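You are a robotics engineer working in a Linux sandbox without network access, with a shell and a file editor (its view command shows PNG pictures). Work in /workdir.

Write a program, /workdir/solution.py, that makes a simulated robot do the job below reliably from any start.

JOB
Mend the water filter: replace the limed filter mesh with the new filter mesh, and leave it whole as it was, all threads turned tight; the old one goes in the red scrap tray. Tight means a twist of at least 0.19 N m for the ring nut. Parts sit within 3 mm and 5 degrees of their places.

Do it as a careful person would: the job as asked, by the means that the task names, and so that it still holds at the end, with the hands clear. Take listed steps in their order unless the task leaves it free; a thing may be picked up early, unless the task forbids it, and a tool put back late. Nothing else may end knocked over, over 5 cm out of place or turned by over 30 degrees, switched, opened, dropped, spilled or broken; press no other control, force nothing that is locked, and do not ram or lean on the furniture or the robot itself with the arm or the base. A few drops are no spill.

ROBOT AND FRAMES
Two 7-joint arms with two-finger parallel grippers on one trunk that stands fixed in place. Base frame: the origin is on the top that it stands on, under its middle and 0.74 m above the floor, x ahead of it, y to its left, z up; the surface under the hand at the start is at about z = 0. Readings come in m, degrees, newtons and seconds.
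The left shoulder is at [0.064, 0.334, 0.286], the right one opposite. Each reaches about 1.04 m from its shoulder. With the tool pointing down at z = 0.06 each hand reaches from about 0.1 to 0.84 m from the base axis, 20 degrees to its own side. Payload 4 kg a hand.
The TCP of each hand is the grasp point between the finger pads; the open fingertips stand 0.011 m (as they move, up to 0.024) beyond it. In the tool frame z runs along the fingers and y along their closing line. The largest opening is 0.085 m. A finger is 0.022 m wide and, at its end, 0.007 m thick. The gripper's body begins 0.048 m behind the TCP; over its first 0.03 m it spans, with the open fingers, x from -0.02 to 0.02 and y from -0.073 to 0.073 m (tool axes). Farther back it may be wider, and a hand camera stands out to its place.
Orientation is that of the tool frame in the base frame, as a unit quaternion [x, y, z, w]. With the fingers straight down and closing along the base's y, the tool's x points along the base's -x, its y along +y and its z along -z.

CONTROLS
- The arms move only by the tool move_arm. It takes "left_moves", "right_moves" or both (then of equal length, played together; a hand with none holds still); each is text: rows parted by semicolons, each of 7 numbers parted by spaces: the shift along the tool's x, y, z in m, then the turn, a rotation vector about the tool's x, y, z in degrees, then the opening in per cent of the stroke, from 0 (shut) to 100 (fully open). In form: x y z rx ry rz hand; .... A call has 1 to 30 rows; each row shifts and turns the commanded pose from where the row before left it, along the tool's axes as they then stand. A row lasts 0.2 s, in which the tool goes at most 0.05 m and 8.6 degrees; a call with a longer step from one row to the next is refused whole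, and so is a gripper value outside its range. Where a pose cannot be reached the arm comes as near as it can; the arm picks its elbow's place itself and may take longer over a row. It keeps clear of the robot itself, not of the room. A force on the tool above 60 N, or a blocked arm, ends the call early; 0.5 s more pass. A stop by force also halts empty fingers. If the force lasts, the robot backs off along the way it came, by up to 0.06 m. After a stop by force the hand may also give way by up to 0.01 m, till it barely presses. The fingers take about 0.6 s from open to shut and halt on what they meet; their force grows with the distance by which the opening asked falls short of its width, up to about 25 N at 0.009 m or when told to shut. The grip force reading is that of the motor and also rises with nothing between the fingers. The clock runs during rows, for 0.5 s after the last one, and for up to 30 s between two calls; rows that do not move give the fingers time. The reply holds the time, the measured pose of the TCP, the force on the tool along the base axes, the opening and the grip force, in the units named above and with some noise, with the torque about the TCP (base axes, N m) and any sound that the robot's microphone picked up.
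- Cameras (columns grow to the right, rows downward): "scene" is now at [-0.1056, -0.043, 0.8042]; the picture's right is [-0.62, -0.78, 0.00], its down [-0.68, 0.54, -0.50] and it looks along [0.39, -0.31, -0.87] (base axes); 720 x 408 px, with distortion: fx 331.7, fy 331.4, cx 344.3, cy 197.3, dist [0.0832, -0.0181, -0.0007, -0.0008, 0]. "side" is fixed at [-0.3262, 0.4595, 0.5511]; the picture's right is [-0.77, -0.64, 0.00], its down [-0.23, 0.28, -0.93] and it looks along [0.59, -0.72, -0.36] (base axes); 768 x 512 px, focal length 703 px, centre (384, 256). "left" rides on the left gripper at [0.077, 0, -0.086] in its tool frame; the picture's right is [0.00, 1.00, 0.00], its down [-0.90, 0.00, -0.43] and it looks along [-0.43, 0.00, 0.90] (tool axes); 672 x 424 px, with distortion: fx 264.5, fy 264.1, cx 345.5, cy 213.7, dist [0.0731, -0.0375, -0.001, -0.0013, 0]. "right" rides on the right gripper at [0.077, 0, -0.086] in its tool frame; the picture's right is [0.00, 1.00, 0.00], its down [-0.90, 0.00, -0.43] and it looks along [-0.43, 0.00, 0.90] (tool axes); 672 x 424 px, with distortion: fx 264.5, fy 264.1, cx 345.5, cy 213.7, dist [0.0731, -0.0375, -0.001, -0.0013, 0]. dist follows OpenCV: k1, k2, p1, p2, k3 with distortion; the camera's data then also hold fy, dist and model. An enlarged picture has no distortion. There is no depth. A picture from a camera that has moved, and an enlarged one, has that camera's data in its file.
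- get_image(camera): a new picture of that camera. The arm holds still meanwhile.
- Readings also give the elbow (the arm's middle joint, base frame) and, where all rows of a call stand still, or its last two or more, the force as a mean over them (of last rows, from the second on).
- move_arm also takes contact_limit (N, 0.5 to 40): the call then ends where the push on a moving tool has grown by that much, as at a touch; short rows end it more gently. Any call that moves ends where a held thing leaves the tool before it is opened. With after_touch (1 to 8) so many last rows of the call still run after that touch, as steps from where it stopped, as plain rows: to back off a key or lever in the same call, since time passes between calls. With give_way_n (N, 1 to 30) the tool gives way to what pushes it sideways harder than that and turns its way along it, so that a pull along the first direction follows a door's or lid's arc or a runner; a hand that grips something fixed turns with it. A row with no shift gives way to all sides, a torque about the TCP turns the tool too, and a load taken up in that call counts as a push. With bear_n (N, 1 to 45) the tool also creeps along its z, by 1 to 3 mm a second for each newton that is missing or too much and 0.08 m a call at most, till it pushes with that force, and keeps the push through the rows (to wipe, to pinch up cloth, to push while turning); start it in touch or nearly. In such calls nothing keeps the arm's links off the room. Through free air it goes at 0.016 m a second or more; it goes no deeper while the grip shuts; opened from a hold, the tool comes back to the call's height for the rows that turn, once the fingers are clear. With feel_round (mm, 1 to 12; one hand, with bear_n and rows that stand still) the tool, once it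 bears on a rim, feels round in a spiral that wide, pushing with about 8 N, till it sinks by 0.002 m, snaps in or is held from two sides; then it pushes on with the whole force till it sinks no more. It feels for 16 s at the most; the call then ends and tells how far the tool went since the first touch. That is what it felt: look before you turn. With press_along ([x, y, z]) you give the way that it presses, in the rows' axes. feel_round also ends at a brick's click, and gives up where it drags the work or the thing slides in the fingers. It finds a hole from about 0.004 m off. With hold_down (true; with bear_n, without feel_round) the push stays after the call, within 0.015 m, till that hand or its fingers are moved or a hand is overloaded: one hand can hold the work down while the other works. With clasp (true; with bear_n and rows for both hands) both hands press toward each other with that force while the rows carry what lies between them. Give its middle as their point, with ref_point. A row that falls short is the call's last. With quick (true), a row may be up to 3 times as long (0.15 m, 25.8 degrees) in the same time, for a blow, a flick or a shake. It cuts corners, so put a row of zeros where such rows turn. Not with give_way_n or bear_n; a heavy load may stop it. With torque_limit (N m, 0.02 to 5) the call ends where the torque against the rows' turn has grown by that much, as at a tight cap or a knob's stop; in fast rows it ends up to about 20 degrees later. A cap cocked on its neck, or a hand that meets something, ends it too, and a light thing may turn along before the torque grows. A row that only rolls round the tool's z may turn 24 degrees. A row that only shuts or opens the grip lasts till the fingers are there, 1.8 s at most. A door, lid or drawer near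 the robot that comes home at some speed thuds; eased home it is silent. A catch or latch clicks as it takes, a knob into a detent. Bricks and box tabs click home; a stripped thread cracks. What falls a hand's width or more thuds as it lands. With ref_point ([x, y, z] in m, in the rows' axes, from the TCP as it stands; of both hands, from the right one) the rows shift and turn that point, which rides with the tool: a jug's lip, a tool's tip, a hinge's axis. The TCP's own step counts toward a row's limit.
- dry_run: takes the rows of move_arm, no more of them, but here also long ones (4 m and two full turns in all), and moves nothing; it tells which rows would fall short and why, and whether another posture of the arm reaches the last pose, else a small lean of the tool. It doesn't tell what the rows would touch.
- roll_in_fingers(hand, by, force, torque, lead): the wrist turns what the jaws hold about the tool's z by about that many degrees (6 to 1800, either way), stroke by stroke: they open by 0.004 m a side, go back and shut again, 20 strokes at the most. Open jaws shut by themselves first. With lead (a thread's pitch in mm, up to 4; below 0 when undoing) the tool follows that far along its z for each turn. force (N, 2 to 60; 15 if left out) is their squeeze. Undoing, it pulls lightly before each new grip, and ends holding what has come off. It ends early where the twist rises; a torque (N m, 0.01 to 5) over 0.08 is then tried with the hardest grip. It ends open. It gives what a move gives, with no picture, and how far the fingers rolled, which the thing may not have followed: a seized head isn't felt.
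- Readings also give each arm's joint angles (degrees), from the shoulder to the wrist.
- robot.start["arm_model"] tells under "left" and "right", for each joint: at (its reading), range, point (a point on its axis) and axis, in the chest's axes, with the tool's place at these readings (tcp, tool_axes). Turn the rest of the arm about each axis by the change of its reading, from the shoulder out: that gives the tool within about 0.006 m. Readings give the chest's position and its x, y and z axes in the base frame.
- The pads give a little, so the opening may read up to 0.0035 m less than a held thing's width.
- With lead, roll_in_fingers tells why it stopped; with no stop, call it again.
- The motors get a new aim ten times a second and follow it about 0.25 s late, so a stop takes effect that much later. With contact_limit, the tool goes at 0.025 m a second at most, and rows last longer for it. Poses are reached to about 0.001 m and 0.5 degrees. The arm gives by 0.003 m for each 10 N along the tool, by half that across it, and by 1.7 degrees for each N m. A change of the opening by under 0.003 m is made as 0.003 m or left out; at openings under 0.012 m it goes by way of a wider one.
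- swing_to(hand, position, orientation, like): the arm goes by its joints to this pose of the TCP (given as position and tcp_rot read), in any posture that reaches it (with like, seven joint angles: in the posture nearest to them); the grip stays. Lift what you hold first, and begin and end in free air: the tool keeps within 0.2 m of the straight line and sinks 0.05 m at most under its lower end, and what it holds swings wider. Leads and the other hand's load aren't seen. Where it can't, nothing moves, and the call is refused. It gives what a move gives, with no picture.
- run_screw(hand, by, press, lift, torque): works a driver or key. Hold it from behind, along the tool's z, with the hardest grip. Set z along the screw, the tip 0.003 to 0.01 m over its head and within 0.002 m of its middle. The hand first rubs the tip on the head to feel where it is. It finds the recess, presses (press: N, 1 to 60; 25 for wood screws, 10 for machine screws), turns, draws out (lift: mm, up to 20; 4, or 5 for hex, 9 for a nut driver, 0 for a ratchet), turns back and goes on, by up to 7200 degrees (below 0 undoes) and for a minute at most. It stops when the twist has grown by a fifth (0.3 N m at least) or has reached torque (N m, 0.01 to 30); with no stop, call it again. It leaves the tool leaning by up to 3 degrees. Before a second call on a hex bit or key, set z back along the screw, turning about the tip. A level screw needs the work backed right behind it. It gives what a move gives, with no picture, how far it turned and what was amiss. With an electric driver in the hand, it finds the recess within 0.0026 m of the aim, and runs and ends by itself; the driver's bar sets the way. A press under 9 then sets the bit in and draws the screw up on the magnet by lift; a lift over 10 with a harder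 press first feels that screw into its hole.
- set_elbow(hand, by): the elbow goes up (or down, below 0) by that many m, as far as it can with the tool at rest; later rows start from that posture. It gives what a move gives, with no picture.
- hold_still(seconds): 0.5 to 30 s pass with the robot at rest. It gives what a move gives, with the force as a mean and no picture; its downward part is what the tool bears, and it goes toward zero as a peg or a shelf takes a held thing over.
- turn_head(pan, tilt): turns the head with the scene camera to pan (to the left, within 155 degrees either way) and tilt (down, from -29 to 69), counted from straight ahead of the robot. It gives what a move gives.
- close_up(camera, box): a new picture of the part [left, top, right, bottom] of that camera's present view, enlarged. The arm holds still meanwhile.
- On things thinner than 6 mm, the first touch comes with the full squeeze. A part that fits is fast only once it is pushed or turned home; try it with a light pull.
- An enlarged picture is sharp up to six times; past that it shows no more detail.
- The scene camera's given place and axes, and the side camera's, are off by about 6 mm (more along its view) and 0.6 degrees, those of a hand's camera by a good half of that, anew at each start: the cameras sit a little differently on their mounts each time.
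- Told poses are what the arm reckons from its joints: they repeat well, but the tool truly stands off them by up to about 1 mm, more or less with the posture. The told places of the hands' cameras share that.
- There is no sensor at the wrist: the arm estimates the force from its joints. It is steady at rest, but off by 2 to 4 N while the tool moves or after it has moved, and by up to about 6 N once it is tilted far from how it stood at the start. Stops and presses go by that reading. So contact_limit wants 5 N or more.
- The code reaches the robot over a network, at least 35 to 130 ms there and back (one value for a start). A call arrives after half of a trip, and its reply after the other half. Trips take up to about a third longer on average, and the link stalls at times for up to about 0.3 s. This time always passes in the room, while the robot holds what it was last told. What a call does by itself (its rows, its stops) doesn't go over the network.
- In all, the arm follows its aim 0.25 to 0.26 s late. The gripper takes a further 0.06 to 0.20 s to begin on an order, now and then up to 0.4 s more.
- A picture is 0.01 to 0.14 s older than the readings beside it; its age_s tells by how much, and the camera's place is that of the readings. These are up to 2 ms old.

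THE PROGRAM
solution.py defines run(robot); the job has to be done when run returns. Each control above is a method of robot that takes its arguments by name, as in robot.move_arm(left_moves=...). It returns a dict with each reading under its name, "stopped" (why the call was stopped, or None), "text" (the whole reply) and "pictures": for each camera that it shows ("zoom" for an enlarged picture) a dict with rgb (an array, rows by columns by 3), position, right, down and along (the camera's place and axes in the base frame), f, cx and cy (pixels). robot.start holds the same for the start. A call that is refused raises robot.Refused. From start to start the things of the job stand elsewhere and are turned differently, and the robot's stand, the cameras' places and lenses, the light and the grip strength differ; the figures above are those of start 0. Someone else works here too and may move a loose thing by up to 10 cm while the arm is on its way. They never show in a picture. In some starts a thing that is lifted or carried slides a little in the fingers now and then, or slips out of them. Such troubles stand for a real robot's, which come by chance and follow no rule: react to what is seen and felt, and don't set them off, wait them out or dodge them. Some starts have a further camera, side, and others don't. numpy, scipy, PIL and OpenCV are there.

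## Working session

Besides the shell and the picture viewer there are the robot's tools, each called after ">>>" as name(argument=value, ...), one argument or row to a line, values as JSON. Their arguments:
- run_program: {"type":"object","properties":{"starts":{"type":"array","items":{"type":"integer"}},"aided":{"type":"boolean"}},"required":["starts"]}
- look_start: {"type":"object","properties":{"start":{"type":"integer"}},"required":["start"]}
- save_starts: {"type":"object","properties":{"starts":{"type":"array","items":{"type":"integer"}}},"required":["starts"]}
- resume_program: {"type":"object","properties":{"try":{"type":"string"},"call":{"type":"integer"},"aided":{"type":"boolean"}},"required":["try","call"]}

Start 0 reads:
t: 0.0
left_position: [0.4581, -0.0354, 0.3652]
left_tcp_rot: [0.0, 1.0, -0.001, 0.001]
left_wrist_force: [0.0, 0.0, 0.0]
left_moment: [0.0, 0.0, 0.0]
left_gripper_width: 0.0852
left_gripper_force: 0.2
left_joint angles: [43.5, 32.7, 2.6, 51.0, -1.4, 96.3, 138.4]
left_elbow: [0.2281, 0.1771, 0.6399]
right_position: [0.4634, -0.5929, 0.2888]
right_tcp_rot: [0.0, 1.0, 0.0, 0.0]
right_wrist_force: [0.0, 0.0, 0.0]
right_moment: [0.0, 0.0, 0.0]
right_gripper_width: 0.0852
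right_gripper_force: 0.0
right_joint angles: [-14.5, 25.8, 29.7, 79.1, -12.7, 78.4, -135.8]
right_elbow: [0.239, -0.383, 0.6629]
chest position: [0.0001, -0.0, 0.2858]
chest axes: [[1.0, -0.0004, 0.0], [0.0004, 1.0, 0.0], [0.0, 0.0, 1.0]]
head pan, tilt: [-38.3, 60.1]
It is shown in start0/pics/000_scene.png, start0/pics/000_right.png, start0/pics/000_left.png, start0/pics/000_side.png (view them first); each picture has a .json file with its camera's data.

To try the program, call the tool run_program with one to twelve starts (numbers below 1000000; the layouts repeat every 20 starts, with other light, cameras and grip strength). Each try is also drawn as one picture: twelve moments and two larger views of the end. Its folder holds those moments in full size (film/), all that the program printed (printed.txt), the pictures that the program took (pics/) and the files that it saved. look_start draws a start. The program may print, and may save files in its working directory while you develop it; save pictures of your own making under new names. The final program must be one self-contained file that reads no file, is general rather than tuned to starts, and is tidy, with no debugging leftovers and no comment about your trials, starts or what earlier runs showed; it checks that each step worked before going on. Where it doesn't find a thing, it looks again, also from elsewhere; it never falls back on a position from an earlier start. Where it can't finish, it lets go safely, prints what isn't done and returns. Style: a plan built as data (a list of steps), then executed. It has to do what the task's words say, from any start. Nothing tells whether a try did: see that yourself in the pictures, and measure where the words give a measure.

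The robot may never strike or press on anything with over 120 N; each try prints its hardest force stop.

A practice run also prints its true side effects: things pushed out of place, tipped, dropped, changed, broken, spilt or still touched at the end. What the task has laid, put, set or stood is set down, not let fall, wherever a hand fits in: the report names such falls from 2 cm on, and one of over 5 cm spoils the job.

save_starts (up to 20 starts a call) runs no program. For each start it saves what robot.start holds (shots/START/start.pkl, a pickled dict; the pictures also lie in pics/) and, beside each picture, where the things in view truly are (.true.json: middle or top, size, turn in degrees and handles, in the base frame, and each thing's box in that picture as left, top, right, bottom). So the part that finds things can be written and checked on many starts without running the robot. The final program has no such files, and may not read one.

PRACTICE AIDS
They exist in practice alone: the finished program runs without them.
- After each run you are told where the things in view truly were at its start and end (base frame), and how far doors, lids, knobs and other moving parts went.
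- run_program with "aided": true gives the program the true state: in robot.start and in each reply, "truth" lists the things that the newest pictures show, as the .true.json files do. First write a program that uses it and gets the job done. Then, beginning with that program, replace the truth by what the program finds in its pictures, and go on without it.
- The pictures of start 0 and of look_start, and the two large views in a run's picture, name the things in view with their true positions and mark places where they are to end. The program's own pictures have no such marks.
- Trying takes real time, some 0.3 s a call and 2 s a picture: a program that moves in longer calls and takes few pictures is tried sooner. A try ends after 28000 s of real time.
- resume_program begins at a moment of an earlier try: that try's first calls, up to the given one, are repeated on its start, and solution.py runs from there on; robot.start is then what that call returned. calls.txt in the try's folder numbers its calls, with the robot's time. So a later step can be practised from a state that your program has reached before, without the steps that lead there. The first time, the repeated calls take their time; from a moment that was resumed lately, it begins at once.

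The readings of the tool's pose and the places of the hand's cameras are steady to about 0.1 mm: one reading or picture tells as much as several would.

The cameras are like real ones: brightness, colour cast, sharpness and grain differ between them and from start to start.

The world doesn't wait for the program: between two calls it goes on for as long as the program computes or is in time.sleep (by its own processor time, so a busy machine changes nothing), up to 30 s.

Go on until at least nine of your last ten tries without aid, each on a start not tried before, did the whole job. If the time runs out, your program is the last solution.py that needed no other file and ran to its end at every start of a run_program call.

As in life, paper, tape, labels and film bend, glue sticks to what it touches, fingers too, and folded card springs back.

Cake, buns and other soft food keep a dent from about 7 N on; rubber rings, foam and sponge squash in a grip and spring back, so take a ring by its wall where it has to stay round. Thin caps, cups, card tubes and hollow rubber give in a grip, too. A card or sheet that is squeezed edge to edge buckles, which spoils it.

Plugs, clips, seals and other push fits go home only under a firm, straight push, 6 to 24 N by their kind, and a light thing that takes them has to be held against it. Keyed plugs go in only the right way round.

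```bash
cd /workdir; ls -laR . | head -50; cat start0/pics/*.json; nproc; free -g; python3 -c "import cv2,scipy,numpy,sys;print(cv2.__version__,scipy.__version__,numpy.__version__,sys.version)"
```

```text
.:
total 16
drwxr-xr-x  4 agent agent 4096 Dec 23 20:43 .
drwxr-xr-x 22 root  root  4096 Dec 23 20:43 ..
drwxr-xr-x  2 agent agent 4096 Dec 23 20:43 pics
drwxr-xr-x  3 agent agent 4096 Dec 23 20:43 start0

./pics:
total 8
drwxr-xr-x 2 agent agent 4096 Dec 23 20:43 .
drwxr-xr-x 4 agent agent 4096 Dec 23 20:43 ..

./start0:
total 12
drwxr-xr-x 3 agent agent 4096 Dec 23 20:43 .
drwxr-xr-x 4 agent agent 4096 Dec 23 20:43 ..
drwxr-xr-x 2 agent agent 4096 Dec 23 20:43 pics

./start0/pics:
total 1632
drwxr-xr-x 2 agent agent   4096 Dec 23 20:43 .
drwxr-xr-x 3 agent agent   4096 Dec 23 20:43 ..
-rw-r--r-- 1 agent agent    273 Jan  1  1970 000_left.json
-rw-r--r-- 1 agent agent 397172 Jan  1  1970 000_left.png
-rw-r--r-- 1 agent agent    273 Jan  1  1970 000_right.json
-rw-r--r-- 1 agent agent 289468 Jan  1  1970 000_right.png
-rw-r--r-- 1 agent agent    276 Jan  1  1970 000_scene.json
-rw-r--r-- 1 agent agent 350440 Jan  1  1970 000_scene.png
-rw-r--r-- 1 agent agent    200 Jan  1  1970 000_side.json
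-rw-r--r-- 1 agent agent 604279 Jan  1  1970 000_side.png
{"position": [0.3808, -0.0352, 0.4517], "right": [0.0006, 1.0, 0.0016], "down": [0.902, -0.0012, 0.4317], "along": [0.4317, 0.0012, -0.902], "f": 264.5, "cx": 345.5, "cy": 213.7, "fy": 264.1, "dist": [0.0731, -0.0375, -0.001, -0.0013, 0], "model": "radial", "age_s": 0.103}{"position": [0.3855, -0.5937, 0.3752], "right": [0.0004, 1.0, 0.0022], "down": [0.903, -0.0013, 0.4297], "along": [0.4297, 0.0018, -0.903], "f": 264.5, "cx": 345.5, "cy": 213.7, "fy": 264.1, "dist": [0.0731, -0.0375, -0.001, -0.0013, 0], "model": "radial", "age_s": 0.121}{"position": [-0.1056, -0.043, 0.8042], "right": [-0.6205, -0.7842, 0.0], "down": [-0.68, 0.5381, -0.4981], "along": [0.3906, -0.3091, -0.8671], "f": 331.7, "cx": 344.3, "cy": 197.3, "fy": 331.4, "dist": [0.0832, -0.0181, -0.0007, -0.0008, 0], "model": "radial", "age_s": 0.1}{"position": [-0.3262, 0.4595, 0.5511], "right": [-0.7724, -0.6351, 0.0], "down": [-0.2287, 0.2782, -0.9329], "along": [0.5925, -0.7206, -0.3601], "f": 703.4, "cx": 384.0, "cy": 256.0, "age_s": 0.107}2
               total        used        free      shared  buff/cache   available
Mem:               3           0           3           0           0           3
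Swap:              0           0           0
4.12.0 1.16.1 2.3.5 3.13.15 (main, Aug  5 2026, 12:25:43) [GCC 15.3.0]
```

View /workdir/start0/pics/000_scene.png

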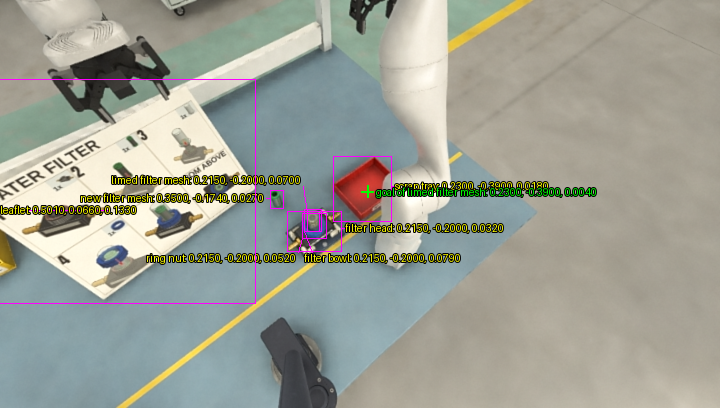

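View /workdir/start0/pics/000_right.png

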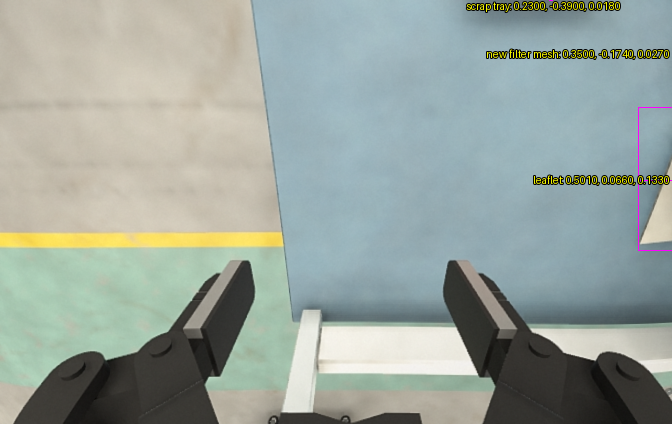

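View /workdir/start0/pics/000_left.png

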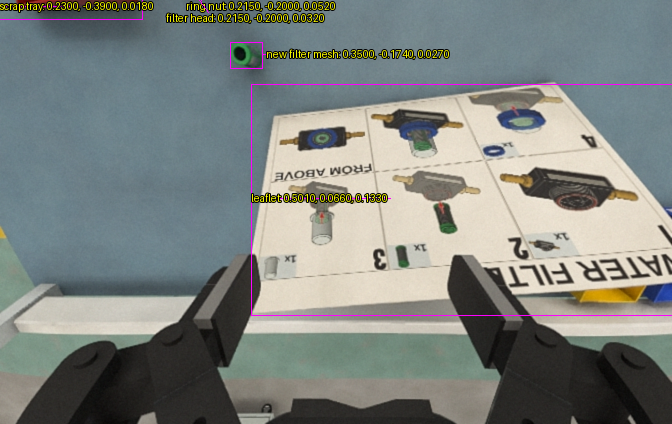

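View /workdir/start0/pics/000_side.png

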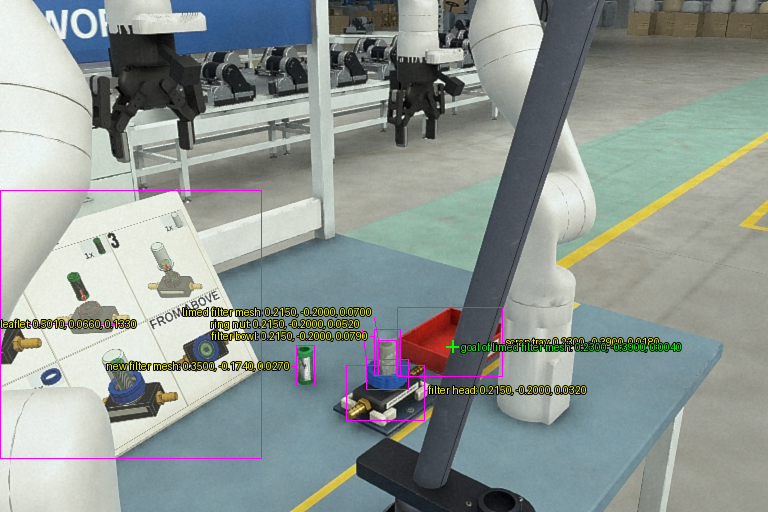

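>>> save_starts(
  starts=[0,1,2,3,4,5,6,7,8,9,10,11,12,13,14,15,16,17,18,19],
)

```text
shots/0: start.pkl, pics/000_scene.true.json, pics/000_right.true.json, pics/000_left.true.json, pics/000_side.true.json
shots/1: start.pkl, pics/000_scene.true.json, pics/000_right.true.json, pics/000_left.true.json, pics/000_side.true.json
shots/2: start.pkl, pics/000_scene.true.json, pics/000_right.true.json, pics/000_left.true.json, pics/000_side.true.json
shots/3: start.pkl, pics/000_scene.true.json, pics/000_right.true.json, pics/000_left.true.json, pics/000_side.true.json
shots/4: start.pkl, pics/000_scene.true.json, pics/000_right.true.json, pics/000_left.true.json, pics/000_side.true.json
shots/5: start.pkl, pics/000_scene.true.json, pics/000_right.true.json, pics/000_left.true.json, pics/000_side.true.json
shots/6: start.pkl, pics/000_scene.true.json, pics/000_right.true.json, pics/000_left.true.json, pics/000_side.true.json
shots/7: start.pkl, pics/000_scene.true.json, pics/000_right.true.json, pics/000_left.true.json, pics/000_side.true.json
shots/8: start.pkl, pics/000_scene.true.json, pics/000_right.true.json, pics/000_left.true.json, pics/000_side.true.json
shots/9: start.pkl, pics/000_scene.true.json, pics/000_right.true.json, pics/000_left.true.json, pics/000_side.true.json
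shots/10: start.pkl, pics/000_scene.true.json, pics/000_right.true.json, pics/000_left.true.json, pics/000_side.true.json
shots/11: start.pkl, pics/000_scene.true.json, pics/000_right.true.json, pics/000_left.true.json, pics/000_side.true.json
shots/12: start.pkl, pics/000_scene.true.json, pics/000_right.true.json, pics/000_left.true.json, pics/000_side.true.json
shots/13: start.pkl, pics/000_scene.true.json, pics/000_right.true.json, pics/000_left.true.json, pics/000_side.true.json
shots/14: start.pkl, pics/000_scene.true.json, pics/000_right.true.json, pics/000_left.true.json, pics/000_side.true.json
shots/15: start.pkl, pics/000_scene.true.json, pics/000_right.true.json, pics/000_left.true.json, pics/000_side.true.json
shots/16: start.pkl, pics/000_scene.true.json, pics/000_right.true.json, pics/000_left.true.json, pics/000_side.true.json
shots/17: start.pkl, pics/000_scene.true.json, pics/000_right.true.json, pics/000_left.true.json, pics/000_side.true.json
shots/18: start.pkl, pics/000_scene.true.json, pics/000_right.true.json, pics/000_left.true.json, pics/000_side.true.json
shots/19: start.pkl, pics/000_scene.true.json, pics/000_right.true.json, pics/000_left.true.json, pics/000_side.true.json
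```

```bash
cd /workdir; ls shots/0 shots/0/pics; cat shots/0/pics/000_scene.true.json; echo; python3 -c "
import pickle
d=pickle.load(open('shots/0/start.pkl','rb'))
for k,v in d.items():
    if k=='pictures':
        for c,p in v.items(): print(c,{a:(b if a!='rgb' else b.shape) for a,b in p.items()})
    else: print(k,repr(v))
"
```

```text
shots/0:
pics
start.pkl

shots/0/pics:
000_left.json
000_left.png
000_left.true.json
000_right.json
000_right.png
000_right.true.json
000_scene.json
000_scene.png
000_scene.true.json
000_side.json
000_side.png
000_side.true.json
{"time_s": 0.0, "things": [{"name": "new filter mesh", "centre": [0.35, -0.174, 0.027], "size": [0.025, 0.025, 0.054], "yaw": -91.0, "tilt": 0, "foot_top_z": [0.0, 0.054], "box": [270, 190, 283, 208]}, {"name": "filter bowl", "centre": [0.215, -0.2, 0.079], "size": [0.045, 0.045, 0.066], "yaw": -90.0, "tilt": 0, "foot_top_z": [0.046, 0.112], "box": [304, 209, 321, 231]}, {"name": "ring nut", "centre": [0.215, -0.2, 0.052], "size": [0.058, 0.058, 0.017], "yaw": -90.0, "tilt": 0, "foot_top_z": [0.043, 0.06], "box": [302, 213, 326, 238]}, {"name": "limed filter mesh", "centre": [0.215, -0.2, 0.07], "size": [0.025, 0.025, 0.054], "yaw": -90.0, "tilt": 0, "foot_top_z": [0.043, 0.097], "box": [307, 213, 319, 231]}, {"name": "red scrap tray", "top": [0.23, -0.39, 0.004], "size": [0.14, 0.11], "yaw": -90.0}, {"name": "leaflet", "centre": [0.501, 0.066, 0.133], "size": [0.42, 0.193, 0.265], "yaw": -84.0, "tilt": 0, "foot_top_z": [0.0, 0.265], "box": [-39, 79, 255, 303]}, {"name": "scrap tray", "centre": [0.23, -0.39, 0.018], "size": [0.15, 0.12, 0.035], "yaw": -90.0, "tilt": 0, "foot_top_z": [0.0, 0.035], "box": [333, 156, 391, 221]}, {"name": "filter head", "centre": [0.215, -0.2, 0.032], "size": [0.16, 0.056, 0.047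], "yaw": -90.0, "tilt": 0, "foot_top_z": [0.008, 0.055], "box": [287, 211, 341, 251]}]}
stopped None
text 't: 0.0\nleft_position: [0.4581, -0.0354, 0.3652]\nleft_tcp_rot: [0.0, 1.0, -0.001, 0.001]\nleft_wrist_force: [0.0, 0.0, 0.0]\nleft_moment: [0.0, 0.0, 0.0]\nleft_gripper_width: 0.0852\nleft_gripper_force: 0.2\nleft_joint angles: [43.5, 32.7, 2.6, 51.0, -1.4, 96.3, 138.4]\nleft_elbow: [0.2281, 0.1771, 0.6399]\nright_position: [0.4634, -0.5929, 0.2888]\nright_tcp_rot: [0.0, 1.0, 0.0, 0.0]\nright_wrist_force: [0.0, 0.0, 0.0]\nright_moment: [0.0, 0.0, 0.0]\nright_gripper_width: 0.0852\nright_gripper_force: 0.0\nright_joint angles: [-14.5, 25.8, 29.7, 79.1, -12.7, 78.4, -135.8]\nright_elbow: [0.239, -0.383, 0.6629]\nchest position: [0.0001, -0.0, 0.2858]\nchest axes: [[1.0, -0.0004, 0.0], [0.0004, 1.0, 0.0], [0.0, 0.0, 1.0]]\nhead pan, tilt: [-38.3, 60.1]'
t 0.0
left_position [0.4581, -0.0354, 0.3652]
left_tcp_rot [0.0, 1.0, -0.001, 0.001]
left_wrist_force [0.0, 0.0, 0.0]
left_moment [0.0, 0.0, 0.0]
left_gripper_width 0.0852
left_gripper_force 0.2
left_joint angles [43.5, 32.7, 2.6, 51.0, -1.4, 96.3, 138.4]
left_elbow [0.2281, 0.1771, 0.6399]
right_position [0.4634, -0.5929, 0.2888]
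right_tcp_rot [0.0, 1.0, 0.0, 0.0]
right_wrist_force [0.0, 0.0, 0.0]
right_moment [0.0, 0.0, 0.0]
right_gripper_width 0.0852
right_gripper_force 0.0
right_joint angles [-14.5, 25.8, 29.7, 79.1, -12.7, 78.4, -135.8]
right_elbow [0.239, -0.383, 0.6629]
chest position [0.0001, -0.0, 0.2858]
chest axes [[1.0, -0.0004, 0.0], [0.0004, 1.0, 0.0], [0.0, 0.0, 1.0]]
head pan, tilt [-38.3, 60.1]
scene {'position': array([-0.1056, -0.043 ,  0.8042]), 'right': array([-0.6205, -0.7842,  0.    ]), 'down': array([-0.68  ,  0.5381, -0.4981]), 'along': array([ 0.3906, -0.3091, -0.8671]), 'f': 331.7, 'cx': 344.3, 'cy': 197.3, 'fy': 331.4, 'dist': array([ 0.0832, -0.0181, -0.0007, -0.0008,  0.    ]), 'model': 'radial', 'age_s': 0.1, 'rgb': (408, 720, 3)}
right {'position': array([ 0.3855, -0.5937,  0.3752]), 'right': array([4.0e-04, 1.0e+00, 2.2e-03]), 'down': array([ 0.903 , -0.0013,  0.4297]), 'along': array([ 0.4297,  0.0018, -0.903 ]), 'f': 264.5, 'cx': 345.5, 'cy': 213.7, 'fy': 264.1, 'dist': array([ 0.0731, -0.0375, -0.001 , -0.0013,  0.    ]), 'model': 'radial', 'age_s': 0.121, 'rgb': (424, 672, 3)}
left {'position': array([ 0.3808, -0.0352,  0.4517]), 'right': array([6.0e-04, 1.0e+00, 1.6e-03]), 'down': array([ 0.902 , -0.0012,  0.4317]), 'along': array([ 0.4317,  0.0012, -0.902 ]), 'f': 264.5, 'cx': 345.5, 'cy': 213.7, 'fy': 264.1, 'dist': array([ 0.0731, -0.0375, -0.001 , -0.0013,  0.    ]), 'model': 'radial', 'age_s': 0.103, 'rgb': (424, 672, 3)}
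side {'position': array([-0.3262,  0.4595,  0.5511]), 'right': array([-0.7724, -0.6351,  0.    ]), 'down': array([-0.2287,  0.2782, -0.9329]), 'along': array([ 0.5925, -0.7206, -0.3601]), 'f': 703.4, 'cx': 384.0, 'cy': 256.0, 'age_s': 0.107, 'rgb': (512, 768, 3)}
arm_model {'left': {'at': [43.55, 32.65, 2.57, 50.98, -1.38, 96.29, 138.45], 'range': [[-175.0, 175.0], [-126.0, 126.0], [-175.0, 175.0], [2.0, 145.0], [-175.0, 175.0], [-117.0, 117.0], [-175.0, 175.0]], 'point': [[0.06, 0.33, -0.1283], [0.0637, 0.3339, 0.0], [0.1504, 0.2603, 0.1772], [0.2284, 0.1773, 0.3541], [0.3792, 0.0352, 0.3772], [0.4579, -0.0348, 0.389], [0.458, -0.0351, 0.2215]], 'axis': [[0.0, 0.0, -1.0], [0.689, 0.7248, 0.0], [0.3911, -0.3717, 0.842], [0.6609, 0.7501, 0.0242], [0.7438, -0.659, 0.1113], [0.6632, 0.7485, 0.0001], [0.0014, -0.001, -1.0]], 'slides': [False, False, False, False, False, False, False], 'tcp': [0.4582, -0.0352, 0.0795], 'tool_axes': [[-1.0, -0.0002, -0.0014], [-0.0002, 1.0, -0.001], [0.0014, -0.001, -1.0]]}, 'right': {'at': [-14.5, 25.84, 29.65, 79.09, -12.69, 78.38, -135.76], 'range': [[-175.0, 175.0], [-126.0, 126.0], [-175.0, 175.0], [2.0, 145.0], [-175.0, 175.0], [-117.0, 117.0], [-175.0, 175.0]], 'point': [[0.06, -0.33, -0.1283], [0.0587, -0.3352, 0.0], [0.1458, -0.3643, 0.1894], [0.2387, -0.3826, 0.3774], [0.3891, -0.5204, 0.334], [0.4636, -0.5927, 0.3126], [0.4637, -0.5926, 0.1452]], 'axis': [[0.0, 0.0, 1.0], [0.2504, 0.9681, 0.0], [-0.422, 0.1091, -0.9], [0.6487, 0.7298, -0.2156], [-0.7018, 0.6833, 0.2015], [0.6975, 0.7166, -0.0005], [0.0004, 0.0003, 1.0]], 'slides': [False, False, False, False, False, False, False], 'tcp': [0.4636, -0.5926, 0.0031], 'tool_axes': [[-1.0, -0.0001, 0.0004], [-0.0001, 1.0, -0.0003], [-0.0004, -0.0003, -1.0]]}}
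```

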